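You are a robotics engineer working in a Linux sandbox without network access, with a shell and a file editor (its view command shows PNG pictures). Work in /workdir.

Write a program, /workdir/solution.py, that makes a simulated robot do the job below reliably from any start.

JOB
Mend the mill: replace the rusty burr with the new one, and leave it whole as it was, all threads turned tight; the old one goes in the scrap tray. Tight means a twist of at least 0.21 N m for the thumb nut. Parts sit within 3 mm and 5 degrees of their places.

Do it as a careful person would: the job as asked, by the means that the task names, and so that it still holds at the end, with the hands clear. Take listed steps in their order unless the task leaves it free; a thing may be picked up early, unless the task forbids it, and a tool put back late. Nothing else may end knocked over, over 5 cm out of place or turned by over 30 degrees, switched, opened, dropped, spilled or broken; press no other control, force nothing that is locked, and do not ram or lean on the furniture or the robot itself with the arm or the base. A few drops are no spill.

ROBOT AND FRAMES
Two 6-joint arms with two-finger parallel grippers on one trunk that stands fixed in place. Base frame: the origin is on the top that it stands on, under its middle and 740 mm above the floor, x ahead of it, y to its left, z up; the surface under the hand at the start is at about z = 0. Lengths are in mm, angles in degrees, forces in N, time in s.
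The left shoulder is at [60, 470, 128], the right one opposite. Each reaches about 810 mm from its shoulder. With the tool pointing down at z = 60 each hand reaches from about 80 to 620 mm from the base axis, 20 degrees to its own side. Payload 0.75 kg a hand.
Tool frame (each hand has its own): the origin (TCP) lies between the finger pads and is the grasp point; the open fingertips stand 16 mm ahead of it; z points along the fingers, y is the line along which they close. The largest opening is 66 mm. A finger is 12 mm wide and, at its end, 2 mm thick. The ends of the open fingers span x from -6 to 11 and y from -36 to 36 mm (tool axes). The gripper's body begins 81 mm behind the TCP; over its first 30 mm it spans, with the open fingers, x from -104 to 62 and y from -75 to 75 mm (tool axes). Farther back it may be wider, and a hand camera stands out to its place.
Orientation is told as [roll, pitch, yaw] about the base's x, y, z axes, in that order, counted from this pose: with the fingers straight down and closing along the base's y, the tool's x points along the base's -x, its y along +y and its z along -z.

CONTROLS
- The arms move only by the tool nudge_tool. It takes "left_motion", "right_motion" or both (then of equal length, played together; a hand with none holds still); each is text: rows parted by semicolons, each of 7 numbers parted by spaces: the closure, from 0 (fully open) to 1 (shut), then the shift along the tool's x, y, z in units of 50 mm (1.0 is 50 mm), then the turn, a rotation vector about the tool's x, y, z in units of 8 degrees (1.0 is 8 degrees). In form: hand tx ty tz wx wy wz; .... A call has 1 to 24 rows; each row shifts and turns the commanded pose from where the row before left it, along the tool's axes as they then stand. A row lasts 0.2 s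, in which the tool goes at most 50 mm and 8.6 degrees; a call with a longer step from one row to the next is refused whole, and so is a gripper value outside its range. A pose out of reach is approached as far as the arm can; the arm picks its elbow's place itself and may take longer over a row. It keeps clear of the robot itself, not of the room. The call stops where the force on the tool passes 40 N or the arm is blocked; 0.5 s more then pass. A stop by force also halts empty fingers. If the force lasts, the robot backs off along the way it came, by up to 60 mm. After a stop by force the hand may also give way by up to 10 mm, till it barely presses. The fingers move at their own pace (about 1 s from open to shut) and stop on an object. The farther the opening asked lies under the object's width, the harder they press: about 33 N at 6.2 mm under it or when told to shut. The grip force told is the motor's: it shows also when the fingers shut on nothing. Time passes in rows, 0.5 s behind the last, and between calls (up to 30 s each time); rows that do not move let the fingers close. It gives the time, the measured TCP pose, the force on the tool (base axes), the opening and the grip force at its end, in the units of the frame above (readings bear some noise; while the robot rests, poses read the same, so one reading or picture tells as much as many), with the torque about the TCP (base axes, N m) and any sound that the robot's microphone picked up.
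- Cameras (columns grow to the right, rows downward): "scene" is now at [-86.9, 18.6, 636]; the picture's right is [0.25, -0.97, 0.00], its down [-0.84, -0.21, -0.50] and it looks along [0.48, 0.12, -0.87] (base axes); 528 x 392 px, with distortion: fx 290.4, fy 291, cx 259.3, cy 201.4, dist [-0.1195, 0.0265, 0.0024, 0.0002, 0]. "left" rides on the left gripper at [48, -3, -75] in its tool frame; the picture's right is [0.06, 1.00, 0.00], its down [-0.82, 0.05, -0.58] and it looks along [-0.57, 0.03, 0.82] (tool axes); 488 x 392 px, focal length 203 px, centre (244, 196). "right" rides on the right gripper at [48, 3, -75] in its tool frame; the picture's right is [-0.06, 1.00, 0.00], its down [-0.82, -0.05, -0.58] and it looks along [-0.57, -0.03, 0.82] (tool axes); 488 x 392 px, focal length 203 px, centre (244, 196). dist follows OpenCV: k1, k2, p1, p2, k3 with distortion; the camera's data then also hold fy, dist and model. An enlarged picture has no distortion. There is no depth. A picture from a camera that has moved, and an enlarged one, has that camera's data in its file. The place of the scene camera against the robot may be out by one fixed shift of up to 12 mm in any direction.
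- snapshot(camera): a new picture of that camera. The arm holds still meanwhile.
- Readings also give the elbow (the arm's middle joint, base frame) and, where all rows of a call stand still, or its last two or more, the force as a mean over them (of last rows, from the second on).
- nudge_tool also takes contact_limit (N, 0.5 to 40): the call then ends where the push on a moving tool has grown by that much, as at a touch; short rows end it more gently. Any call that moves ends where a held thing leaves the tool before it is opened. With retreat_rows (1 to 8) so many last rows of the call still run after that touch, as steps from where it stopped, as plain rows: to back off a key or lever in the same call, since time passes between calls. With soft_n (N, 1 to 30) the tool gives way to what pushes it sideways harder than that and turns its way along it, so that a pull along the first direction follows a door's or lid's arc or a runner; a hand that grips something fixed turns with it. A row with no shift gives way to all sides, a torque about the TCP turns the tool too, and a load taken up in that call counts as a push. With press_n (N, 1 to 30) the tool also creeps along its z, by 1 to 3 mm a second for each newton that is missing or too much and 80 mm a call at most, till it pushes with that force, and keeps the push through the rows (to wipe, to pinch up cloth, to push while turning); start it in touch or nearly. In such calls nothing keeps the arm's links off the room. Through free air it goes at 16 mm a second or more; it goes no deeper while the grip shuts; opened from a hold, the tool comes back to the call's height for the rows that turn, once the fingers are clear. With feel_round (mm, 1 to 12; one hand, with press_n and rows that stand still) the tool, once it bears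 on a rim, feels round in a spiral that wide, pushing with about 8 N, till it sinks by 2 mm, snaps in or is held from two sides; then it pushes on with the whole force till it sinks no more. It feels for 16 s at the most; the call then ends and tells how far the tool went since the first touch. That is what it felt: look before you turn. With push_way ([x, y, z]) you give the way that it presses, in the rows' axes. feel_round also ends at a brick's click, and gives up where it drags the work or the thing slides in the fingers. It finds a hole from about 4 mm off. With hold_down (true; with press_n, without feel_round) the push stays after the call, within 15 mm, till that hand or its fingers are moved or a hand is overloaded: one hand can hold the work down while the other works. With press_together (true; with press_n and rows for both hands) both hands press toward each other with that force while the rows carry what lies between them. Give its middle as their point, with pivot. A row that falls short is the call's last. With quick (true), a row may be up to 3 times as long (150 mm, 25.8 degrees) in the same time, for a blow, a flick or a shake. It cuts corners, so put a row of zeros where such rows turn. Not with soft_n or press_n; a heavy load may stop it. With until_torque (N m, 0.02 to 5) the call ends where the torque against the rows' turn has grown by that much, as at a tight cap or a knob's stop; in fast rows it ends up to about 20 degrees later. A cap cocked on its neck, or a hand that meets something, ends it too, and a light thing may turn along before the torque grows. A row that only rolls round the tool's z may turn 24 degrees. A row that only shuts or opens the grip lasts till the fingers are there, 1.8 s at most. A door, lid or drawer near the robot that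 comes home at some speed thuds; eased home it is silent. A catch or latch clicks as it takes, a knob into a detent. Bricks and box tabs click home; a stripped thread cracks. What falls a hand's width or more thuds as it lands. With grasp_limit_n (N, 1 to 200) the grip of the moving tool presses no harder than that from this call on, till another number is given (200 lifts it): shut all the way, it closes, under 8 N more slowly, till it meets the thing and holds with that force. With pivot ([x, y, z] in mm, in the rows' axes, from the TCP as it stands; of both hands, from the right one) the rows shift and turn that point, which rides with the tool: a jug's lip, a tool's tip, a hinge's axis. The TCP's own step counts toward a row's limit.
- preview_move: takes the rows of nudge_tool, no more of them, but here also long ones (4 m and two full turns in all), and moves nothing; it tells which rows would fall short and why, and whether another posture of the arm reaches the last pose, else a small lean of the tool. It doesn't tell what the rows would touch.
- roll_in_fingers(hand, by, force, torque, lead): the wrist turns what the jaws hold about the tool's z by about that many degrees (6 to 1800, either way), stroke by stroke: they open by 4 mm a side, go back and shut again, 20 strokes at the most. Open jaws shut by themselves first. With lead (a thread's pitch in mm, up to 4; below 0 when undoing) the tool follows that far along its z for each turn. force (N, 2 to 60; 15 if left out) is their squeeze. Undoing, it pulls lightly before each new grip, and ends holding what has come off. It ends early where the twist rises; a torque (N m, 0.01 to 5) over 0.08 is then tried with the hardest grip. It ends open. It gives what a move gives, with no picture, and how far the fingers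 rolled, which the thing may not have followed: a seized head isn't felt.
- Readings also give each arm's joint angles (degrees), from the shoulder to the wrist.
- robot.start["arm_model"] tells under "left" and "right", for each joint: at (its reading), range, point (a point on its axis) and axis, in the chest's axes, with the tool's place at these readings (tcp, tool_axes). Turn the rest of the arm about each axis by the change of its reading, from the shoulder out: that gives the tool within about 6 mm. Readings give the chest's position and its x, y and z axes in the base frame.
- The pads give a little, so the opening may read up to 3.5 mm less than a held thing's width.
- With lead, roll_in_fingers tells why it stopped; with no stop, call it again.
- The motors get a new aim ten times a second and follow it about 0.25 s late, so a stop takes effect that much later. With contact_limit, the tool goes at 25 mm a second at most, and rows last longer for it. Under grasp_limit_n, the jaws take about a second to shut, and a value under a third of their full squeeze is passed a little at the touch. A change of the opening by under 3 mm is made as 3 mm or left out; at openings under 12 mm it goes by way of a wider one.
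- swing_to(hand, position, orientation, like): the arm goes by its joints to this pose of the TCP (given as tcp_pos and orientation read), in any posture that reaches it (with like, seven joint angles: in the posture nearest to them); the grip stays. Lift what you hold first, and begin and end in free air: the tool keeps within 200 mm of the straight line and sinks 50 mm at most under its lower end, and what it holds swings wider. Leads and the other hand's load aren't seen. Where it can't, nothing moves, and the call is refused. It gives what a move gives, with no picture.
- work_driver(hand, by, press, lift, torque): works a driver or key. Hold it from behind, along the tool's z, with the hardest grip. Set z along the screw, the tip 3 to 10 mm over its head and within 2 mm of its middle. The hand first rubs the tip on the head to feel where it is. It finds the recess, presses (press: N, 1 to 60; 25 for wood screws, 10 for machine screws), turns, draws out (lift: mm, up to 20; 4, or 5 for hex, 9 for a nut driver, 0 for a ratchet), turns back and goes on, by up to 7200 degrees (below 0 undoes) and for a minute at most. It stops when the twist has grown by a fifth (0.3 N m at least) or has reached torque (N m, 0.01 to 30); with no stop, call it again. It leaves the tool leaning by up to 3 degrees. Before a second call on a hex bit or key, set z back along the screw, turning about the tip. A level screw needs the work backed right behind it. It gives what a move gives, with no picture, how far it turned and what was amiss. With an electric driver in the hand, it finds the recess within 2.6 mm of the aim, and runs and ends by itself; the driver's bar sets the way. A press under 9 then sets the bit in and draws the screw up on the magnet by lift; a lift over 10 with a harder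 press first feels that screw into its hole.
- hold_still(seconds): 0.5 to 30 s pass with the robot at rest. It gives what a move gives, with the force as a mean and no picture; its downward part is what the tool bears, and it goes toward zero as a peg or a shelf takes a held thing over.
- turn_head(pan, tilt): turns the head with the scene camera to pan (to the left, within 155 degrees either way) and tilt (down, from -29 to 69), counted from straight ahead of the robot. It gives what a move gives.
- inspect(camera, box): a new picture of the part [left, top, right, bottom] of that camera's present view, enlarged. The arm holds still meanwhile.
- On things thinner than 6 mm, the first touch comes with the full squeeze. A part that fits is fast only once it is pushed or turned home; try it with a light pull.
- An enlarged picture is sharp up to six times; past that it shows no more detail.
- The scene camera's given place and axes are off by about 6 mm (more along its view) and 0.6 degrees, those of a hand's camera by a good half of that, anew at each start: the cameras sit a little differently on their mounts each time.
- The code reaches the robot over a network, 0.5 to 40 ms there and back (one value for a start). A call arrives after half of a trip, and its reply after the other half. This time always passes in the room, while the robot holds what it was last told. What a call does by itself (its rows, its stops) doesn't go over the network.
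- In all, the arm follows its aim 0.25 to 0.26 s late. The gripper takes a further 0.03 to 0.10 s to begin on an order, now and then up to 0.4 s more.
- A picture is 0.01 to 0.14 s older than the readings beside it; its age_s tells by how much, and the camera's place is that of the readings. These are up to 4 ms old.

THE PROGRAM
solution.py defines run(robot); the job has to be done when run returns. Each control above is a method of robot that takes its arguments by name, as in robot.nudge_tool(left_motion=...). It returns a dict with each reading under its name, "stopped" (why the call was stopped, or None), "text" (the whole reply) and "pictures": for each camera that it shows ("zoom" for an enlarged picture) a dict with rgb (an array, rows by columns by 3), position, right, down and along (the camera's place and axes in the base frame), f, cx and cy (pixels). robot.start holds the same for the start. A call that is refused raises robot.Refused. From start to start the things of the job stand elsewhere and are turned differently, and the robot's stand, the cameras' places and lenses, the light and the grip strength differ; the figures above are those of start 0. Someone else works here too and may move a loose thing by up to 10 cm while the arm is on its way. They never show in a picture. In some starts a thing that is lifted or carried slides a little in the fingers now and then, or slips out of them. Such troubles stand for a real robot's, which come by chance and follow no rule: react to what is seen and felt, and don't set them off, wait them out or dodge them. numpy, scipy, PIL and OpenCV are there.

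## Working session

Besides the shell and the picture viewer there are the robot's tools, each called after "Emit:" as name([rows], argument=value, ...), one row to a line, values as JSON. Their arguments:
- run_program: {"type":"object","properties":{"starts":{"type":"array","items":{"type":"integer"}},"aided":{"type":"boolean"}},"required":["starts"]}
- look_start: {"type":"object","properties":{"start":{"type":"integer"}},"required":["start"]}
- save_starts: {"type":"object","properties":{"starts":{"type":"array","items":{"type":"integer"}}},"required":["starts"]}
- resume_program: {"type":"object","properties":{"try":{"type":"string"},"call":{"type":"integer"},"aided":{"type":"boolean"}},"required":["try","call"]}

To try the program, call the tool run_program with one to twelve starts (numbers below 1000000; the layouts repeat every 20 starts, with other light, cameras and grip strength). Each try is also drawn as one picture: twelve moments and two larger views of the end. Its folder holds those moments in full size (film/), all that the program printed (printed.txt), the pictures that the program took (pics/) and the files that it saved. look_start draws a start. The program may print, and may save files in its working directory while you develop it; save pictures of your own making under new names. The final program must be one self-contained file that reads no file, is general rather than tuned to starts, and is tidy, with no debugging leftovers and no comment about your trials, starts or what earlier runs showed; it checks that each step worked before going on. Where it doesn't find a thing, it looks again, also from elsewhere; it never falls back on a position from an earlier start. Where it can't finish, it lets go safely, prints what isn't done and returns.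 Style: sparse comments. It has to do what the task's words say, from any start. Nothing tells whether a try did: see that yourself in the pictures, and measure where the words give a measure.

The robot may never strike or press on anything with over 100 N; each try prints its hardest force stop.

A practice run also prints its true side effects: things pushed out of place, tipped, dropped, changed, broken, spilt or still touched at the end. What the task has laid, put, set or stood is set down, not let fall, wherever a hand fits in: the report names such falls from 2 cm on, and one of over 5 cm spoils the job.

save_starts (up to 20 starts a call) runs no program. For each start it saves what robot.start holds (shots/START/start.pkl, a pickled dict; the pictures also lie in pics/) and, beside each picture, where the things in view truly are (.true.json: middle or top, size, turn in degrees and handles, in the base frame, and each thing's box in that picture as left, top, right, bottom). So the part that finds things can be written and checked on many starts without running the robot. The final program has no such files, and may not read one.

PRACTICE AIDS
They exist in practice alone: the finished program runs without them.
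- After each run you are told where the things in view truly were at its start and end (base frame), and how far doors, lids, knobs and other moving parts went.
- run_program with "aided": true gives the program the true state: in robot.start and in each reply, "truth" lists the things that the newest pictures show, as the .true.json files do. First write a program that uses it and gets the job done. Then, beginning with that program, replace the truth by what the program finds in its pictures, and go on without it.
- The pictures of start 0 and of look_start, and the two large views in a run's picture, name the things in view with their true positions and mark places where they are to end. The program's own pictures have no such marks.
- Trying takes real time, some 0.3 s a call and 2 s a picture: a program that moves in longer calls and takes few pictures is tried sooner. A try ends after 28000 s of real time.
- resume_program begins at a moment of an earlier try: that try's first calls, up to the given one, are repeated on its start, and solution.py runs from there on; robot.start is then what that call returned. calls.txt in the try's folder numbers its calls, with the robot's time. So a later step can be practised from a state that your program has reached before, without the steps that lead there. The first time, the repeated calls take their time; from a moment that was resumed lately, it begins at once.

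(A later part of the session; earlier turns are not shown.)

```bash
cd /workdir && sed -n 520,980p src/f_job.py
```

```text
                self.locate(arm, part)
        part.blocked.append(H[:3, 1])
        self.close_in(arm, part, H, way)
        arm.grip(0)
        tlog(part)  #DEV
        if not part.width - 4 < arm.width < part.width + 3:
            raise Slip('the fingers missed the %s' % part.name)
        part.put_on(arm)
        part.handled, part.blocked, part.absent = True, [], []
        part.T[1, 3] = inv(grip)[1, 3]
        if mounted:
            self.draw_off(arm, part)
        else:
            arm.move(raised(arm.true, 30), step=10)
        self.check_held(arm, part)

    def close_in(self, arm, part, H, way):
        """Brings the open fingers round the part, stopping just short of what they touch."""
        arm.move(moved(H, 14 * way), step=10)
        drag, short = max(arm.force[2], 3), 0.0
        if not arm.arrived(1.2):
            arm.settle(moved(H, 14 * way), 1.2, 3)
        for _ in range(4):
            arm.move(raised(H, short), step=6)
            if arm.force[2] > drag + 4 or arm.miss()[2] > 4.5:
                short += 1.5 + max(0, arm.miss()[2] - 1)
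                log('touch', part.name, short, arm.force, arm.miss())  #DEV
            elif arm.arrived(1.0):
                break
            if short > 5:
                arm.move(moved(H, 40 * way), step=10)
                raise Awkward('something is in the way of the fingers at the %s' % part.name)

    def on_axis(self, part, z):
        """The tool's pose that has the held part on the shaft's axis at that height."""
        yaw = bearing((inv(self.mill.T) @ part.pose())[:3, 0]) if part.yaws is ANY_YAW else 0
        return self.mill.T @ upright(0, 0, z, yaw) @ inv(part.T)

    def height(self, part):
        return float((inv(self.mill.T) @ part.pose())[2, 3])

    def draw_off(self, arm, part):
        """Slides the held part up the shaft, rocking it where it binds."""
        here = inv(self.mill.T) @ part.pose()
        level = self.mill.T @ erect(here, part.shape.mid) @ inv(part.T)
        if tilt(here) > 1.5:
            arm.move(level, step=4, free=False)
        snug = part in (self.crank, self.nut)
        rise, rocks = 0.0, [0, 0] if part is self.nut else [1.5, -1.5, 3, -3]
        while self.height(part) < TIP + 2:
            rise += 4 if rise < 8 or snug else 12
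            arm.move(raised(level, rise), step=6, free=False)
            while arm.miss()[2] < (-5.5 if snug else -16) or arm.force[2] < -14:
                if not rocks:
                    arm.move(raised(arm.true, -2), free=False)
                    self.set_down(arm, part, arm.goal, self.height(part) - part.seat, self.mill)
                    self.threaded = part is self.nut
                    raise Stuck('the %s does not come off' % part.name)
                rock = jog(np.eye(4), np.array([0, 0, 0, 0, rocks.pop(0), 0]), 10)
                arm.move(raised(level @ rock, rise - 4), raised(level @ rock, rise), step=3, free=False)

    def touch_down(self, arm, part, H, floor=0.0):
        """Sets the held part down where it would be with the tool at H."""
        middle, place = apply(part.pose(), part.centre), apply(H @ part.T, part.centre)
        self.measure_held(arm, part, [arm.look(), arm.look(middle, 2 if part.radius < 30 else 1.3)])
        for part.lean in (part.lean, 14, 24, 32, 90):
            end = part.laying(inv(part.T))
            end = upright(*place[:2], floor, bearing(H[:3, 1]) - bearing(end[:3, 1])) @ end
            if part.handy(end) and self.over_floor(end, part.opening, -3) and arm.reaches(end, margin=0):
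                H = end
                break
        arm.settle(raised(H, 11), 1.5, 2)
        self.set_down(arm, part, raised(H, 11), 11, None)
        part.lost = part.lean > 45
        if not part.lost:
            part.T = erect(part.T)
            part.T[2, 3] = floor

    def set_down(self, arm, part, T, height, on):
        """Lowers the tool from T till the part, about that high over its place, stands, and lets go."""
        arm.begin_descent()
        for drop in np.arange(2.5, height + 18, 2.5):
            if arm.sink(raised(T, -drop)) > (2 if drop > height - 4 else 4.5):
                break
        log('down', part.name, part.pose()[:3, 3], tilt(part.pose()))  #DEV
        self.let_go(arm, part, on)

    def let_go(self, arm, part, on):
        part.put_on(on)
        arm.grip(part.opening)
        closing = arm.true[:3, 1]
        arm.move(moved(arm.true, 45 * unit(UP - closing[2] * closing)), step=12)
        tlog(part)  #DEV

    def free_spot(self, arm, part):
        """The tool's pose for setting the held part down on bare table."""
        xy, room = self.map.xy[::5, ::5].reshape(-1, 2), self.map.room[::5, ::5].ravel()
        away = lambda p: np.linalg.norm(xy - p[:2], axis=1)
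        room = np.min([room, away(arm.shoulder) - 150, away(self.mill.T[:3, 3]) - 95, away(self.tray.T[:3, 3]) - 65], 0)
        cost = away(self.mill.T[:3, 3]) + 0.5 * np.abs(away(arm.shoulder) - 340)
        for other in self.parts:
            if other.on is None and other is not part and not other.lost:
                room = np.minimum(room, away(apply(other.T, other.centre)) - other.radius)
        for thing in (self.new, self.tray):
            cost += np.maximum(0, 150 + part.radius - away(thing.pose()[:3, 3])) * (3 if part is self.hopper else 1)
        cost += 3 * np.maximum(0, part.radius + 55 - room) + 3 * np.maximum(0, 210 - away(self.mill.T[:3, 3]))
        cost += 3 * np.maximum(0, 280 - away(np.zeros(2))) * part.balked
        for margin, lift in ((20, 0), (8, 0), (8, 8)):
            fits = np.flatnonzero(room > max(part.radius, 28) + margin + 2)
            for k in fits[np.argsort(cost[fits])][:400]:
                H = self.stance(arm, part, upright(*xy[k], lift), part.laying(inv(part.T)), range(0, 360, 20))
                if H is not None and self.clearance(H, part.opening, part) > margin and all(
                        self.map.room[self.map.cell(p)] > 6 for p in apply(H, [[-110, y, -81] for y in (-75, 0, 75)])):
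                    return H
        raise Trouble('no room to lay down the %s' % part.name)

    def lay_aside(self, arm, part):
        H = self.free_spot(arm, part)
        self.travel(arm, raised(H, 30))
        self.touch_down(arm, part, H)

    def scrap(self, arm, part):
        for _ in range(3):
            place = raised(self.tray.T, 4)
            H = self.stance(arm, part, place, inv(part.T), ANY_YAW)
            if H is None:
                raise Trouble('the scrap tray is out of reach')
            self.travel(arm, raised(H, 70))
            if self.see_tray(arm) and norm(self.tray.T[:2, 3] - place[:2, 3]) < 25:
                break
        else:
            raise Astray('the scrap tray is not where it was')
        H = moved(H, self.tray.T[:3, 3] - place[:3, 3] + [0, 0, 4])
        arm.move(raised(H, 30), step=15)
        self.touch_down(arm, part, H, 4)
        part.put_on(self.tray)

    def see_tray(self, arm):
        pic, tray, others = arm.look(), self.tray, self.in_sight()
        kept = tray.T
        guesses = [moved(kept, [x, y, 0, 0, 0, a])
                   for x, y, a in product((-60, 0, 60), (-60, 0, 60), range(-30, 31, 10))]
        red = Map(pic, 15)
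        inside = np.array([*product((-35, 0, 35), (-25, 0, 25), [0])], float)
        mask = red.tinted(RED)
        ranked = [(score + np.mean([mask[red.cell(p)] for p in apply(T, inside)]), T)
                  for score, T in seek(pic, tray, [tray], guesses, 40, others)]
        score, tray.T = max(ranked, key=lambda r: r[0])
        fit([pic], {tray: [8, 8, 1, 0, 0, 6]}, [tray], others)
        note('tray', [pic], [tray], score, share(tray), gap(kept, tray.T), others=others)  #DEV
        if score < 0.8:
            tray.T = kept
        return score >= 0.8

    # ------------------------------------------------------------ putting parts on the shaft

    def slide_on(self, arm, part):
        """Threads the held part on the shaft, looking before each narrow place, and lets it go on its seat."""
        H = self.stance(arm, part, self.mill.T @ upright(z=part.seat), inv(part.T), part.yaws, 25)
        if H is None:
            raise Trouble('the %s cannot be brought to the mill' % part.name)
        part.play += 0.4
        self.travel(arm, self.overhead(arm, raised(H, TIP + 14 - part.seat)))
        self.sight(arm, TIP)
        arm.settle(self.on_axis(part, TIP + 8), 1.2)
        if part.gates[0] < TIP:
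            self.sight(arm, TIP)
            self.feed(arm, part, part.gates[0] + 9)
        for _ in range(6):
            self.sight(arm, min(self.height(part), TIP), 2.5 if part.gates[0] == TIP else 1.4)
            if self.feed(arm, part, part.rest - 7):
                break
            arm.move(raised(arm.true, 7), step=4, free=False)
        else:
            raise Stuck('the %s does not go on' % part.name)
        log('seated', part.name, gap(self.mill.T, part.pose()))  #DEV
        self.let_go(arm, part, self.mill)
        if not self.inspect(arm, part):
            raise Slip('the %s is not on the shaft' % part.name)

    def feed(self, arm, part, lowest):
        """Lowers the held part along the shaft, stirring it where it catches; tells whether it got down."""
        T, z, stirs, width = self.on_axis(part, 0), self.height(part), 0, arm.width
        arm.begin_descent()
        while z > lowest:
            fine = any(-20 < z - gate < 11 for gate in part.gates) or z < part.rest + 10
            z = max(lowest, z - (2.5 if fine else 7))
            load = arm.sink(raised(T, z), z > part.gates[-1] - 3)
            if arm.width > width + 1.3 or norm(arm.miss()[:2]) > 6:
                log('levers', part.name, arm.width, width, arm.miss())  #DEV
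                return False
            if load > (2 if fine else 3.5):
                log('bears', part.name, load, stirs, arm.trim, gap(self.mill.T, part.pose()))  #DEV
                if self.height(part) < part.rest + min(4.5, 0.6 * (part.gates[-1] - part.rest)):
                    return True
                stirs += 1
                rock = part is self.crank
                if stirs > 5 or all(arm.stir(radius, radius * rock) > load - 0.8 for radius in (3, 4.5)):
                    return False
        return True

    def inspect(self, arm, part):
        """Measures where the part is on the shaft; tells whether it is there at all."""
        part.on, part.T, part.lost, arm.closure = self.mill, upright(z=part.seat), True, 0.0
        self.travel(arm, self.view_pose(arm, apply(self.mill.T, [0, 0, part.seat + 15]), 70, 110, 15))
        height, others, best = part.seat + 15, self.in_sight(), (0.0, part.T)
        pics = self.sight(arm, height, 1.8 if part.radius < 30 else 1.3)
        heights = (THREAD_START, part.seat, TIP) if part is self.nut else (part.seat, *part.gates)
        for z, yaw in product(heights, [0] if part.yaws is ANY_YAW else range(0, 360, 10)):
            part.T = upright(z=z, yaw=yaw)
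            fit(pics, {part: part.spread(1.5, 1.5, 4, 4)}, [part], others, (5, 3, 2, 1.3, 1))
            best = max(best, (share(part), part.T), key=lambda b: b[0])
            if best[0] > 0.7:
                break
        part.T, part.lost = best[1], best[0] < 0.5
        if not part.lost:
            refine(pics, {self.mill: NEARLY}, self.landmarks(), self.in_sight())
            fit(pics, {part: part.spread(1, 1, 4, 4)}, [part], self.in_sight())
            self.mill.T = erect(self.mill.T, height)
        note('inspect', pics, [part], part.name, best[0], share(part), gap(np.eye(4), part.T), part.seated(), others=others)  #DEV
        tlog(part, self.mill)  #DEV
        if part.seated() and part is not self.nut:
            part.T = part.T if part is self.crank else erect(part.T, part.shape.mid)
            part.T[2, 3] = part.seat
        return not part.lost

    # ------------------------------------------------------------ the thumb nut

    def over_nut(self, arm, way):
        """The tool's pose on the nut at the start of a stroke."""
        p = apply(self.mill.T, [0, 0, self.nut.T[2, 3] + 19])
        return hand_at(p, arm.azimuth(p) + way * STROKE / 2)

    def meet_nut(self, arm, way):
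        arm.closure = 1 - 40 / 66
        self.travel(arm, raised(self.over_nut(arm, way), 22))
        self.see_nut(arm)
        arm.settle(raised(self.over_nut(arm, way), 14), 1.2)

    def see_nut(self, arm):
        """Measures the nut, which marks the axis, and the crank, which droops while the nut is loose."""
        nut, crank = self.nut, self.crank
        self.sight(arm, TIP, 2.5, {nut: [0.5, 0.5, 3, 0, 0, 0], crank: [0, 0, 0, 0, 3, 0]})
        self.mill.T, nut.T = self.mill.T @ upright(*nut.T[:2, 3]), upright(z=nut.T[2, 3])
        crank.T = frame(turn([0, np.clip(rotvec(crank.T[:3, :3])[1], 0, 5), 0]), [0, 0, crank.seat])

    def grip_nut(self, arm, way):
        arm.settle(self.over_nut(arm, way), 0.8, 3, step=6)
        arm.grip(0)
        if abs(arm.width - self.nut.width) > 3.5:
            raise Slip('the fingers missed the thumb nut')

    def stroke(self, arm, way, press=0.0, **options):
        """One turn of the wrist with the nut in the fingers; tells whether it went all the way."""
        self.grip_nut(arm, way)
        advance, q = way * PITCH * STROKE / 360, arm.q[5]
        whole = arm.roll(way * STROKE, advance + press, **options)
        self.nut.T = raised(self.nut.T, -PITCH * (arm.q[5] - q) / 360)
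        tlog(self.nut, self.crank)  #DEV
        return whole

    def wind_back(self, arm, way):
        arm.grip(40)
        arm.roll(-way * STROKE / 2 - arm.q[5])

    def unscrew(self, arm):
        self.meet_nut(arm, -1)
        for count in range(14):
            loose = self.nut.T[2, 3] > THREAD_START - 0.5
            self.stroke(arm, -1)
            self.nut.T[2, 3] = min(self.nut.T[2, 3], THREAD_START)
            if loose:
                break
            self.wind_back(arm, -1)
            if count % 2 == 0:
                self.see_nut(arm)
        self.threaded = False
        self.leave_nut(arm)

    def leave_nut(self, arm):
        arm.grip(self.nut.opening)
        arm.move(raised(arm.true, 25), step=10)

    def screw_on(self, arm):
        nut = self.nut
        self.meet_nut(arm, 1)
        self.threaded = True
        for _ in range(14):
            z = nut.T[2, 3]
            press, rate = (1.5 if z > THREAD_START - 1.5 else 0), (10 if z < nut.seat + 1.6 else 23.9)
            if not self.stroke(arm, 1, press, rate=rate, until_torque=0.1):
                self.wind_back(arm, 0)
                arm.square_up()
                self.see_nut(arm)
                if nut.T[2, 3] > nut.seat + 3:
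                    self.unscrew(arm)
                    raise Stuck('the thumb nut binds on its thread')
                if self.tighten(arm):
                    self.tight = True
                    return self.leave_nut(arm)
            self.wind_back(arm, 1)
            self.see_nut(arm)
        raise Stuck('the thumb nut does not come tight')

    def tighten(self, arm):
        """Turns the nut in small steps till the wrist feels it tight, short of where the pads would slip."""
        self.grip_nut(arm, 0)
        twists = []
        while len(twists) < 24 and sum(t > 0.2 for t in twists) < 7:
            arm.roll(2)
            twists.append(-np.mean([arm.feel() for _ in range(2)]) - WRIST_FRICTION)
            log('tighten', arm.q[5], twists[-1], arm.width)  #DEV
            tlog(self.nut, self.mill)  #DEV
            if min(twists[-2:]) > AIM_TWIST:
                break
        return max(twists) > TIGHT + 0.03

    # ------------------------------------------------------------ the order of the work

    def kept(self):
        """The parts that are on the mill as they should end."""
        kept = []
        for part, wanted in zip(self.on_mill()[2:], self.parts[1:]):
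            if part is not wanted or not part.seated():
                break
            kept.append(part)
        return kept

    def goal(self, part):
        """Where the part goes next; None is the bare table."""
        if part is self.old:
            return raised(self.tray.T, 4)
        below = [p for p in self.on_mill()[2:] if p is not part]
        ready = below == self.kept()[:len(below)] and part is self.parts[1 + len(below)] and self.old.on is self.tray
        return self.mill.T @ upright(z=part.seat) if ready and not part.balked else None

    def fetch(self, part):
        self.part = part
        part.balked = False
        arm, grip, part.balked = self.choose(part, self.goal(part))
        self.calibrate(arm)
        self.take(arm, part, grip)

    def deliver(self, arm, part):
        self.part, goal = part, self.goal(part)
        if goal is None or self.stance(arm, part, goal, inv(part.T), part.yaws) is None:
            self.lay_aside(arm, part)
        elif part is self.old:
            self.scrap(arm, part)
        else:
            self.slide_on(arm, part)

    def work_nut(self, work):
        self.part, self.tight = self.nut, False
        for margin, arm in product((4, STRETCHED), self.arms):
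            if self.within_reach(arm, self.over_nut(arm, 0), raised(self.over_nut(arm, 0), 22), margin):
                self.calibrate(arm)
                return work(arm)
        raise Trouble('the thumb nut is out of reach')

    def step(self):
        """Does the next thing that is needed; tells whether there was one."""
        stack, kept = self.on_mill()[2:], self.kept()
        held = [p for p in self.parts if p.on in self.arms]
        lost = [p for p in self.parts if p.lost]
        self.part = None
        if held:
            self.deliver(held[0].on, held[0])
        elif lost:
            self.search(lost[0])
        elif stack != kept and self.nut in stack and self.threaded:
            self.work_nut(self.unscrew)
        elif stack != kept:
            self.fetch(stack[-1])
        elif self.old.on is not self.tray:
            self.fetch(self.old)
        elif self.nut not in kept:
            self.fetch(self.parts[1 + len(kept)])
        elif not self.tight:
            self.work_nut(self.screw_on)
        elif not self.checked:
            self.checked = self.old.lost = True
        else:
            return False
        return True

    def recover(self, trouble):
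        """Gets the hand clear and finds out how things stand."""
        if isinstance(trouble, Awkward):
            return
        if isinstance(trouble, Astray):
            return self.survey()
        part = self.part
        for arm in self.arms:
            held = self.held(arm)
            if held and not isinstance(trouble, Slip):
                held.balked = True
                if norm(held.pose()[:2, 3] - self.mill.T[:2, 3]) < 8 or self.round_shaft(held):
                    self.draw_off(arm, held)
            elif part and (held or norm(arm.true[:3, 3] - part.pose()[:3, 3]) < 150):
                near = norm(part.pose()[:2, 3] - self.mill.T[:2, 3]) < 60
                part.put_on(None)
                arm.grip(max(arm.width, min(arm.width + 14, part.opening)))
                arm.move(raised(arm.true, 30), step=10)
                if near:
                    self.inspect(arm, part)
                else:
                    part.lost = True

    def mend(self):
        troubles = []
        for _ in range(150):
            try:
                if troubles and troubles[-1]:
                    self.recover(troubles[-1])
                    troubles.append(None)
                checkpoint(self, 'step%d' % DEV['calls'])  #DEV
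                if not self.step():
                    return
            except self.failures as trouble:
                print(trouble)
                log('TROUBLE', type(trouble).__name__, trouble, self.part and self.part.name)  #DEV
                tlog(*self.parts, self.mill)  #DEV
                troubles.append(trouble)
                patience = 5 if isinstance(trouble, (Slip, Stuck, Awkward, Astray)) else 2
                if [str(t) for t in troubles].count(str(trouble)) > patience:
                    return

    def lay_down(self, arm):
        if self.held(arm):
            self.lay_aside(arm, self.held(arm))

    def lower(self, arm):
        part = self.held(arm)
        if part and arm.width > 1.5:
            self.set_down(arm, part, arm.true, part.shape.extent(part.pose())[0], None)

    def release(self, arm):
        if self.held(arm):
            self.held(arm).put_on(None)
        arm.grip(min(arm.width + 14, 66))

    def finish(self):
        """Sets down what a hand still holds, if need be right where it is, and takes the hands away."""
        for arm, action in product(self.arms, (self.lay_down, self.lower, self.release, self.park)):
            try:
                action(arm)
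            except self.failures as trouble:
                print(trouble)
        undone = ['the %s is not in its place' % p.name for p in self.parts[1:] if p not in self.kept()]
        undone += ['the thumb nut is not tight'] * (not self.tight)
        undone += ['the rusty burr is not seen in the scrap tray'] * (self.old.on is not self.tray)
        print('Not done: ' + '; '.join(undone) if undone else 'The mill is mended.')


def run(robot):
    job = Job(robot)
    job.mend()
    job.finish()
```

```bash
cd /workdir && cat src/a_geom.py src/b_shapes.py src/dev.py
```

```text
"""Replaces the rusty burr of a coffee mill with the new one and puts the mill together again."""
from itertools import product

import cv2
import numpy as np
from scipy.optimize import least_squares
from scipy.spatial.transform import Rotation

DOWN = np.diag([-1.0, 1.0, -1.0])
UP = np.array([0.0, 0.0, 1.0])


class Trouble(Exception):
    """A step that could not be done."""


class Slip(Trouble):
    """A part is not where it should be, in the fingers or out of them."""


class Stuck(Trouble):
    """A part does not move along the shaft."""


class Awkward(Trouble):
    """A part needs another grip than the one that was chosen."""


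class Astray(Trouble):
    """The mill or the tray has been moved."""


# ---------------------------------------------------------------- geometry (mm, degrees)

def frame(R=None, p=(0, 0, 0)):
    T = np.eye(4)
    if R is not None:
        T[:3, :3] = R
    T[:3, 3] = p
    return T


def inv(T):
    return frame(T[:3, :3].T, -T[:3, :3].T @ T[:3, 3])


def apply(T, P):
    return np.asarray(P, float) @ T[:3, :3].T + T[:3, 3]


def turn(v):
    return Rotation.from_rotvec(v, degrees=True).as_matrix()


def rotvec(R):
    return Rotation.from_matrix(R).as_rotvec(degrees=True)


def unit(v):
    v = np.asarray(v, float)
    return v / np.maximum(np.linalg.norm(v, axis=-1, keepdims=True), 1e-9)


def norm(v):
    return float(np.linalg.norm(v))


def wrap(angle):
    return (angle + 180) % 360 - 180


def bearing(v):
    return float(np.degrees(np.arctan2(v[1], v[0])))


def upright(x=0.0, y=0.0, z=0.0, yaw=0.0):
    return frame(turn([0, 0, yaw]), [x, y, z])


def tilt(T):
    return float(np.degrees(np.arccos(np.clip(T[2, 2], -1, 1))))


def hand_at(p, yaw, pitch=0.0):
    """Tool pose with the fingers down, leaning forward along the yaw by pitch."""
    return frame(turn([0, 0, yaw]) @ turn([0, -pitch, 0]) @ DOWN, p)


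def gap(A, B):
    """Shift and turn from A to B, in the outer frame's axes."""
    return np.r_[B[:3, 3] - A[:3, 3], rotvec(B[:3, :3] @ A[:3, :3].T)]


def moved(T, d):
    d = np.r_[d, np.zeros(6 - len(d))]
    return frame(turn(d[3:]) @ T[:3, :3], T[:3, 3] + d[:3])


def raised(T, dz):
    return moved(T, [0, 0, dz])


def erect(T, height=0.0):
    """T set upright about the point at that height on its z."""
    return upright(*apply(T, [0, 0, height]) - [0, 0, height], bearing(T[:3, 0]))


def jog(T, d, height=0.0):
    """T shifted and turned in its own axes, about the point at that height on its z."""
    R, pivot = turn(d[3:]), np.array([0, 0, height])
    return T @ frame(R, d[:3] + pivot - R @ pivot)


class Shape:
    """A body as a turned profile and boxes, with the edges that show in a picture."""

    def __init__(self, profile=(), boxes=(), circles=(), sides=(), lines=(), rods=(), mid=0.0, from_below=()):
        self.profile, self.boxes, self.mid = profile, boxes, mid
        self.circles, self.sides, self.lines, self.rods = circles, sides, lines, rods
        self.from_below = from_below or circles

    def edges(self, eye, scale):
        """Rows of point and tangent, about five pixels apart."""
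        out = [np.zeros((0, 6))]

        def line(a, b):
            n = int(np.clip(norm(b - a) * scale / 5, 2, 80))
            out.append(np.c_[a + (np.arange(n)[:, None] + 0.5) / n * (b - a), np.tile(unit(b - a), (n, 1))])

        for r, z, *centre in self.circles if eye[2] > 0 else self.from_below:
            n = int(np.clip(2 * np.pi * r * scale / 5, 16, 200))
            c, s = np.cos(np.arange(n) * 2 * np.pi / n), np.sin(np.arange(n) * 2 * np.pi / n)
            out.append(np.c_[r * c + sum(centre), r * s, np.full(n, z), -s, c, np.zeros(n)])
        for r0, z0, r1, z1, *centre in self.sides:
            axis = np.array([sum(centre), 0.0])
            q = (r0 + (r1 - r0) * (eye[2] - z0) / (z1 - z0)) / max(norm(eye[:2] - axis), 1e-6)
            for sign in (-1, 1) if abs(q) < 0.98 else ():
                a = np.radians(bearing(eye[:2] - axis)) + sign * np.arccos(q)
                u = np.array([np.cos(a), np.sin(a)])
                line(np.r_[axis + r0 * u, z0], np.r_[axis + r1 * u, z1])
        for a, b in self.lines:
            line(np.array(a, float), np.array(b, float))
        for a, b, r, n1, n2 in self.rods:
            n = unit(np.cross(b - a, a - eye))
            n *= np.sign(n @ (n1 + n2))
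            if min(n @ n1, n @ n2) > 0:
                line(a + r * n, b + r * n)
        return np.vstack(out)

    def hides(self, eye, P):
        d = P - eye
        end = 1 - 1.2 / np.linalg.norm(d, axis=1)
        d = np.where(np.abs(d) < 1e-9, 1e-9, d)
        hit = np.zeros(len(P), bool)
        for (r0, z0), (r1, z1) in zip(self.profile[:-1], self.profile[1:]):
            if z0 == z1:
                t = (z0 - eye[2]) / d[:, 2]
                r = np.hypot(eye[0] + t * d[:, 0], eye[1] + t * d[:, 1])
                hit |= (t > 0) & (t < end) & (r > min(r0, r1)) & (r < max(r0, r1))
                continue
            slope = (r1 - r0) / (z1 - z0)
            r = r0 + slope * (eye[2] - z0)
            a = d[:, 0] ** 2 + d[:, 1] ** 2 - (slope * d[:, 2]) ** 2 + 1e-12
            b = d[:, :2] @ eye[:2] - slope * d[:, 2] * r
            disc = b * b - a * (eye[:2] @ eye[:2] - r * r)
            for sign in (-1, 1):
                t = (-b + sign * np.sqrt(np.abs(disc))) / a
                z = eye[2] + t * d[:, 2]
                hit |= (disc > 0) & (t > 0) & (t < end) & (z > min(z0, z1)) & (z < max(z0, z1))
        for low, high in self.boxes:
            ta, tb = (np.array(low) - eye) / d, (np.array(high) - eye) / d
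            t0, t1 = np.minimum(ta, tb).max(1), np.maximum(ta, tb).min(1)
            hit |= (t0 < t1) & (t0 > 0) & (t0 < end)
        return hit

    def distance(self, P):
        """How near the nearest of the points comes to the body."""
        out = [np.maximum(np.array(low) - P, P - high).max(1) for low, high in self.boxes]
        if self.profile:
            r, z = np.array(self.profile).T
            out.append(np.max([np.hypot(P[:, 0], P[:, 1]) - r.max(), z.min() - P[:, 2], P[:, 2] - z.max()], 0))
        return float(np.min(out))

    def extent(self, T):
        """The lowest and the highest z of the body at that pose."""
        z = [apply(T, corners(box))[:, 2] for box in self.boxes]
        z += [T[2, 3] + T[2, 2] * h + np.array([-r, r]) * norm(T[2, :2]) for r, h in self.profile]
        return float(np.concatenate(z).min()), float(np.concatenate(z).max())


def corners(box):
    return np.array(list(product(*zip(*box))), float)


def lattice(box):
    return np.array(list(product(*np.linspace(*box, 3).T)))


def slab(half, z0, z1, r):
    """The rounded long edges of a square plate."""
    rods, h = [], half - r
    for k in range(4):
        R = turn([0, 0, 90 * k])
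        for z, up in ((z1 - r, 1), (z0 + r, -1)):
            rods.append((R @ [h, 3 - h, z], R @ [h, h - 3, z], r, R[:, 0], np.array([0, 0, up])))
    return rods


def square(half, z, half_y=None):
    c = [(sx * half, sy * (half_y or half), z) for sx, sy in ((1, 1), (-1, 1), (-1, -1), (1, -1))]
    return list(zip(c, c[1:] + c[:1]))


def finger_edges(width):
    lines = []
    for side in (-1, 1):
        a, b, c, d, e = ([x, side * (width / 2 - 0.13 + y), z] for x, y, z in
                         ((14.3, 15.9, -15), (8.9, 1.5, 15), (8.9, 0, 15), (-1.1, 0, 15), (-19.4, 5.2, -35)))
        lines += [(a, b), (c, d), (d, e)]
    return Shape(lines=lines)


def finger_bulk(width):
    boxes, y = [], width / 2 - 0.8
    for x0, x1, thick, z0, z1 in ((-5, 11.5, 7.5, 6, 16), (-9, 13.5, 13, -4, 6), (-13, 15, 18, -15, -4),
                                  (-21, 19, 28, -35, -15), (-32, 24, 50, -70, -35)):
        boxes += [((x0, y, z0), (x1, y + thick, z1)), ((x0, -y - thick, z0), (x1, -y, z1))]
    return Shape(boxes=boxes)



def box_edges(box):
    return [(a, b) for step in (4, 2, 1) for k, (a, b) in enumerate(zip(corners(box), corners(box)[step:]))
            if not k & step]


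HUB, BAR = ((-10.3, -10.3, 0), (10.3, 10.3, 10)), ((10.3, -5.9, 0), (88, 5.9, 5))
MILL = Shape(profile=[(31.5, 93), (31.5, 97), (29, 97), (29, 93), (12, 93), (12, 97), (5, 97)],
             boxes=[((-74, -74, 0), (74, 74, 9)), ((-57, -57, 0), (57, 57, 86)), ((-62, -62, 86), (62, 62, 92))],
             circles=[(31.5, 97), (31.5, 93), (29, 97), (29, 93), (12, 97)],
             rods=slab(75, 0, 10, 3) + slab(63, 85, 93, 3), mid=90)
SHAFT = Shape(profile=[(5, 97), (5, 178), (2.9, 178), (2.9, 197), (1.9, 198), (0, 198)],
              boxes=[((-3.3, -3.3, 178), (3.3, 3.3, 187.8))], circles=[(5, 178), (1.9, 198)],
              sides=[(5, 100, 5, 178), (2.85, 189, 2.85, 196.5)],
              lines=box_edges(((-3.5, -3.5, 178), (3.5, 3.5, 188))), mid=170)
BURR = Shape(profile=[(7.4, 0), (18.4, 0), (18.4, 14.5), (10.8, 28), (5.45, 28), (5.45, 2.1), (7.4, 0)],
             circles=[(18.5, 0.2), (10.8, 28), (5.45, 28)], from_below=[(17.9, 0), (7.4, 0), (5.45, 2.1), (10.8, 28)],
             sides=[(18.4, 1, 18.4, 14), (18.4, 14.5, 10.8, 28)], mid=14)
RING = Shape(profile=[(21, 0), (27, 0), (27, 32), (25.5, 34), (15.3, 34), (15.3, 28), (21, 0)],
             circles=[(27, 32), (25.5, 34), (15.3, 34), (27, 0)], sides=[(27, 1, 27, 32)], mid=25)
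HOPPER = Shape(profile=[(28, 8), (28, 0), (30.6, 0), (30.6, 8), (52, 37), (52, 51), (49, 51), (49, 37),
                        (30.5, 8.1), (19, 8.1)],
               circles=[(52, 51), (49, 51), (52, 37), (49, 37), (30.5, 8.1), (19, 8.1), (30.6, 0), (30.6, 8)],
               sides=[(52, 37, 52, 51), (30.6, 8, 52, 37), (30.6, 0, 30.6, 8)], mid=35)
CRANK = Shape(boxes=[HUB, BAR, ((73, -9, 12), (91, 9, 34))], circles=[(12.9, 31.6, 82.3)],
              lines=box_edges(HUB) + box_edges(BAR)[:4] + square(3.75, 10),
              sides=[(5.6, 6, 12.9, 20.3, 82.3), (12.9, 20.3, 12.9, 31.6, 82.3)], mid=5)
NUT = Shape(profile=[(4.4, 0), (8, 0), (8, 5), (13.9, 5), (13.9, 16), (3.2, 16), (3.2, 1.3), (4.4, 0)],
            circles=[(13.9, 16), (3.2, 16), (13.9, 5), (8, 0)],
            from_below=[(13.9, 16), (13.9, 5), (8, 0), (4.4, 0), (3.2, 1.3)],
            sides=[(13.9, 5, 13.9, 16), (8, 0, 8, 5)], mid=12)
TRAY = Shape(boxes=[((-60, y, 0), (60, y + 2, 23)) for y in (-50, 48)]
             + [((x, -50, 0), (x + 2, 50, 23)) for x in (-60, 58)],
             lines=[((-48, y, 24), (48, y, 24)) for y in (-50, 50)] + [((x, -38, 24), (x, 38, 24)) for x in (-60, 60)],
             mid=24)
PAGE = [(0, -210, 0), (0, 210, 0), (134, 210, 265), (134, -210, 265)]
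LEAFLET_OUTLINE = Shape(lines=list(zip(PAGE, PAGE[1:] + PAGE[:1])), mid=130)
LEAFLET = Shape(boxes=[((27 * k - 20, -220, 0), (195, 220, 53 * k + 53)) for k in range(5)])
MAST = Shape(profile=[(45, 0), (45, 700)])
ARM_BASE = Shape(profile=[(90, 0), (90, 170)],
                 boxes=[((-x, -y, 0), (x, y, 22)) for x, y in ((112, 50), (85, 85), (50, 112))])
HAND_BODY = np.array([*product((-104, -62, -20, 20, 62), (-75, -38, 0, 38, 75), (-81, -111)),
                      *product((-45, 0, 45), (-45, 0, 45), (-150, -200))], float)
import pickle, base64, time, zlib
np.set_printoptions(precision=2, suppress=True, linewidth=220)
DEV = dict(n=0, calls=0, truth=None, save=True, t0=time.time())
def log(*a):
    with open('log.txt', 'a') as f:
        f.write('[%d] ' % DEV['calls'] + ' '.join(('%.2f' % x) if isinstance(x, (float, np.floating)) else str(x) for x in a) + '\n')
def show(arm):
    r, h = arm.state, arm.hand
    log('   .', h[0], r['time_s'], arm.true[:3, 3], np.array(r[h + '_orientation']), 'F', arm.force, 'tw %.2f' % arm.twist, 'w', arm.width, r[h + '_gripper_force'], *[l[:230] for l in r['text'].split('\n') if l and not l.startswith(('left_', 'right_', 'chest', 'head', 'time', 'left joints', 'right joints'))])
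def overlay(pic, things, others=()):
    im = pic.rgb[:, :, ::-1].copy()
    if things:
        for row in pic.outline(things, others):
            u, v = np.round(row[4:6]).astype(int)
            im[v:v + 2, u:u + 2] = [(255, 0, 255), (0, 255, 0), (255, 255, 0), (0, 0, 255), (255, 0, 0), (0, 128, 255), (255, 255, 255), (128, 0, 255)][int(row[0]) % 8]
    return im
def note(tag, pics, things, *a, others=()):
    DEV['n'] += 1
    log('NOTE', DEV['n'], tag, *a)
    if not DEV['save']: return
    for k, pic in enumerate(pics):
        cv2.imwrite('n%03d_%d_%s.jpg' % (DEV['n'], k, tag.replace(' ', '_')), overlay(pic, things, others))
    rec = dict(tag=tag, pics=[dict(jpg=cv2.imencode('.jpg', p.rgb, [1, 96])[1], f=p.f, c=p.c, T=p.T, white=p.white) for p in pics], things=[(t.name, t.pose()) for t in things], others=[(t.name, t.pose()) for t in others],
               width=[(t.on.width, t.pose()) for t in others if t.name == 'fingers'], truth=DEV['truth'])
    pickle.dump(rec, open('n%03d.pkl' % DEV['n'], 'wb'))
def truth(name):
    for t in DEV['truth'] or []:
        if t['name'] == name: return t
def tlog(*things):
    for th in things:
        t = truth({'hopper': 'bean hopper', 'crank': 'mill crank', 'mill': 'coffee mill'}.get(th.name, th.name))
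        if t: log('TRUTH', th.name, t['centre'], t['yaw'], t['tilt'], 'mill', (truth('coffee mill') or {}).get('centre'))
class Spy:
    def __init__(s, robot, start=None):
        s.robot, s.start, s.Refused = robot, start or robot.start, robot.Refused
        DEV['truth'] = robot.start.get('truth')
    def __getattr__(s, name):
        def call(**kw):
            r = getattr(s.robot, name)(**kw)
            DEV['calls'] += 1
            if r.get('truth'): DEV['truth'] = r['truth']
            return r
        return call
class Pk(pickle.Pickler):
    def persistent_id(s, o):
        if isinstance(o, Spy): return 'robot'
        if isinstance(o, tuple) and len(o) == 3 and o[0] is Trouble: return 'failures'
        if isinstance(o, type) and o.__name__ in globals() and globals()[o.__name__] is o: return 'cls ' + o.__name__
        if o is ANY_YAW: return 'cls ANY_YAW'
        if isinstance(o, Shape):
            for k, v in globals().items():
                if v is o: return 'cls ' + k
def checkpoint(job, tag):
    import io
    for v in [a.view for a in job.arms] + [job.head.view]: v.maps = {}; v.img = None
    m = job.map
    if m is not None: m.hue = m.colour = m.light = None; m.xy = m.xy.astype(np.float32)
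    b = io.BytesIO(); Pk(b).dump((job, DEV['calls'], DEV['n']))
    open('ck_%s.bin' % tag.replace(' ', '_'), 'wb').write(zlib.compress(b.getvalue(), 1))
    if DEV.get('start') is None:
        DEV['start'] = 1; pickle.dump(job.robot.start, open('start.pkl', 'wb'))
    log('CHECKPOINT', tag, 'real %.0f' % (time.time() - DEV['t0']))
def restore(robot):
    import io
    start, blob = pickle.loads(zlib.decompress(base64.b64decode(STATE)))
    spy = Spy(robot, start)
    class U(pickle.Unpickler):
        def persistent_load(s, pid): return spy if pid == 'robot' else (Trouble, robot.Refused, ValueError) if pid == 'failures' else globals()[pid[4:]]
    job, DEV['calls'], DEV['n'] = U(io.BytesIO(zlib.decompress(blob))).load()
    for v in [a.view for a in job.arms] + [job.head.view]: v.white = white_of(v.rgb.reshape(-1, 3).astype(np.float32))
    for p, q in zip(job.parts, make_parts()):
        p.holds, p.knob = q.holds, q.knob
        for k, v in vars(q).items(): p.__dict__.setdefault(k, v)
    return job
```

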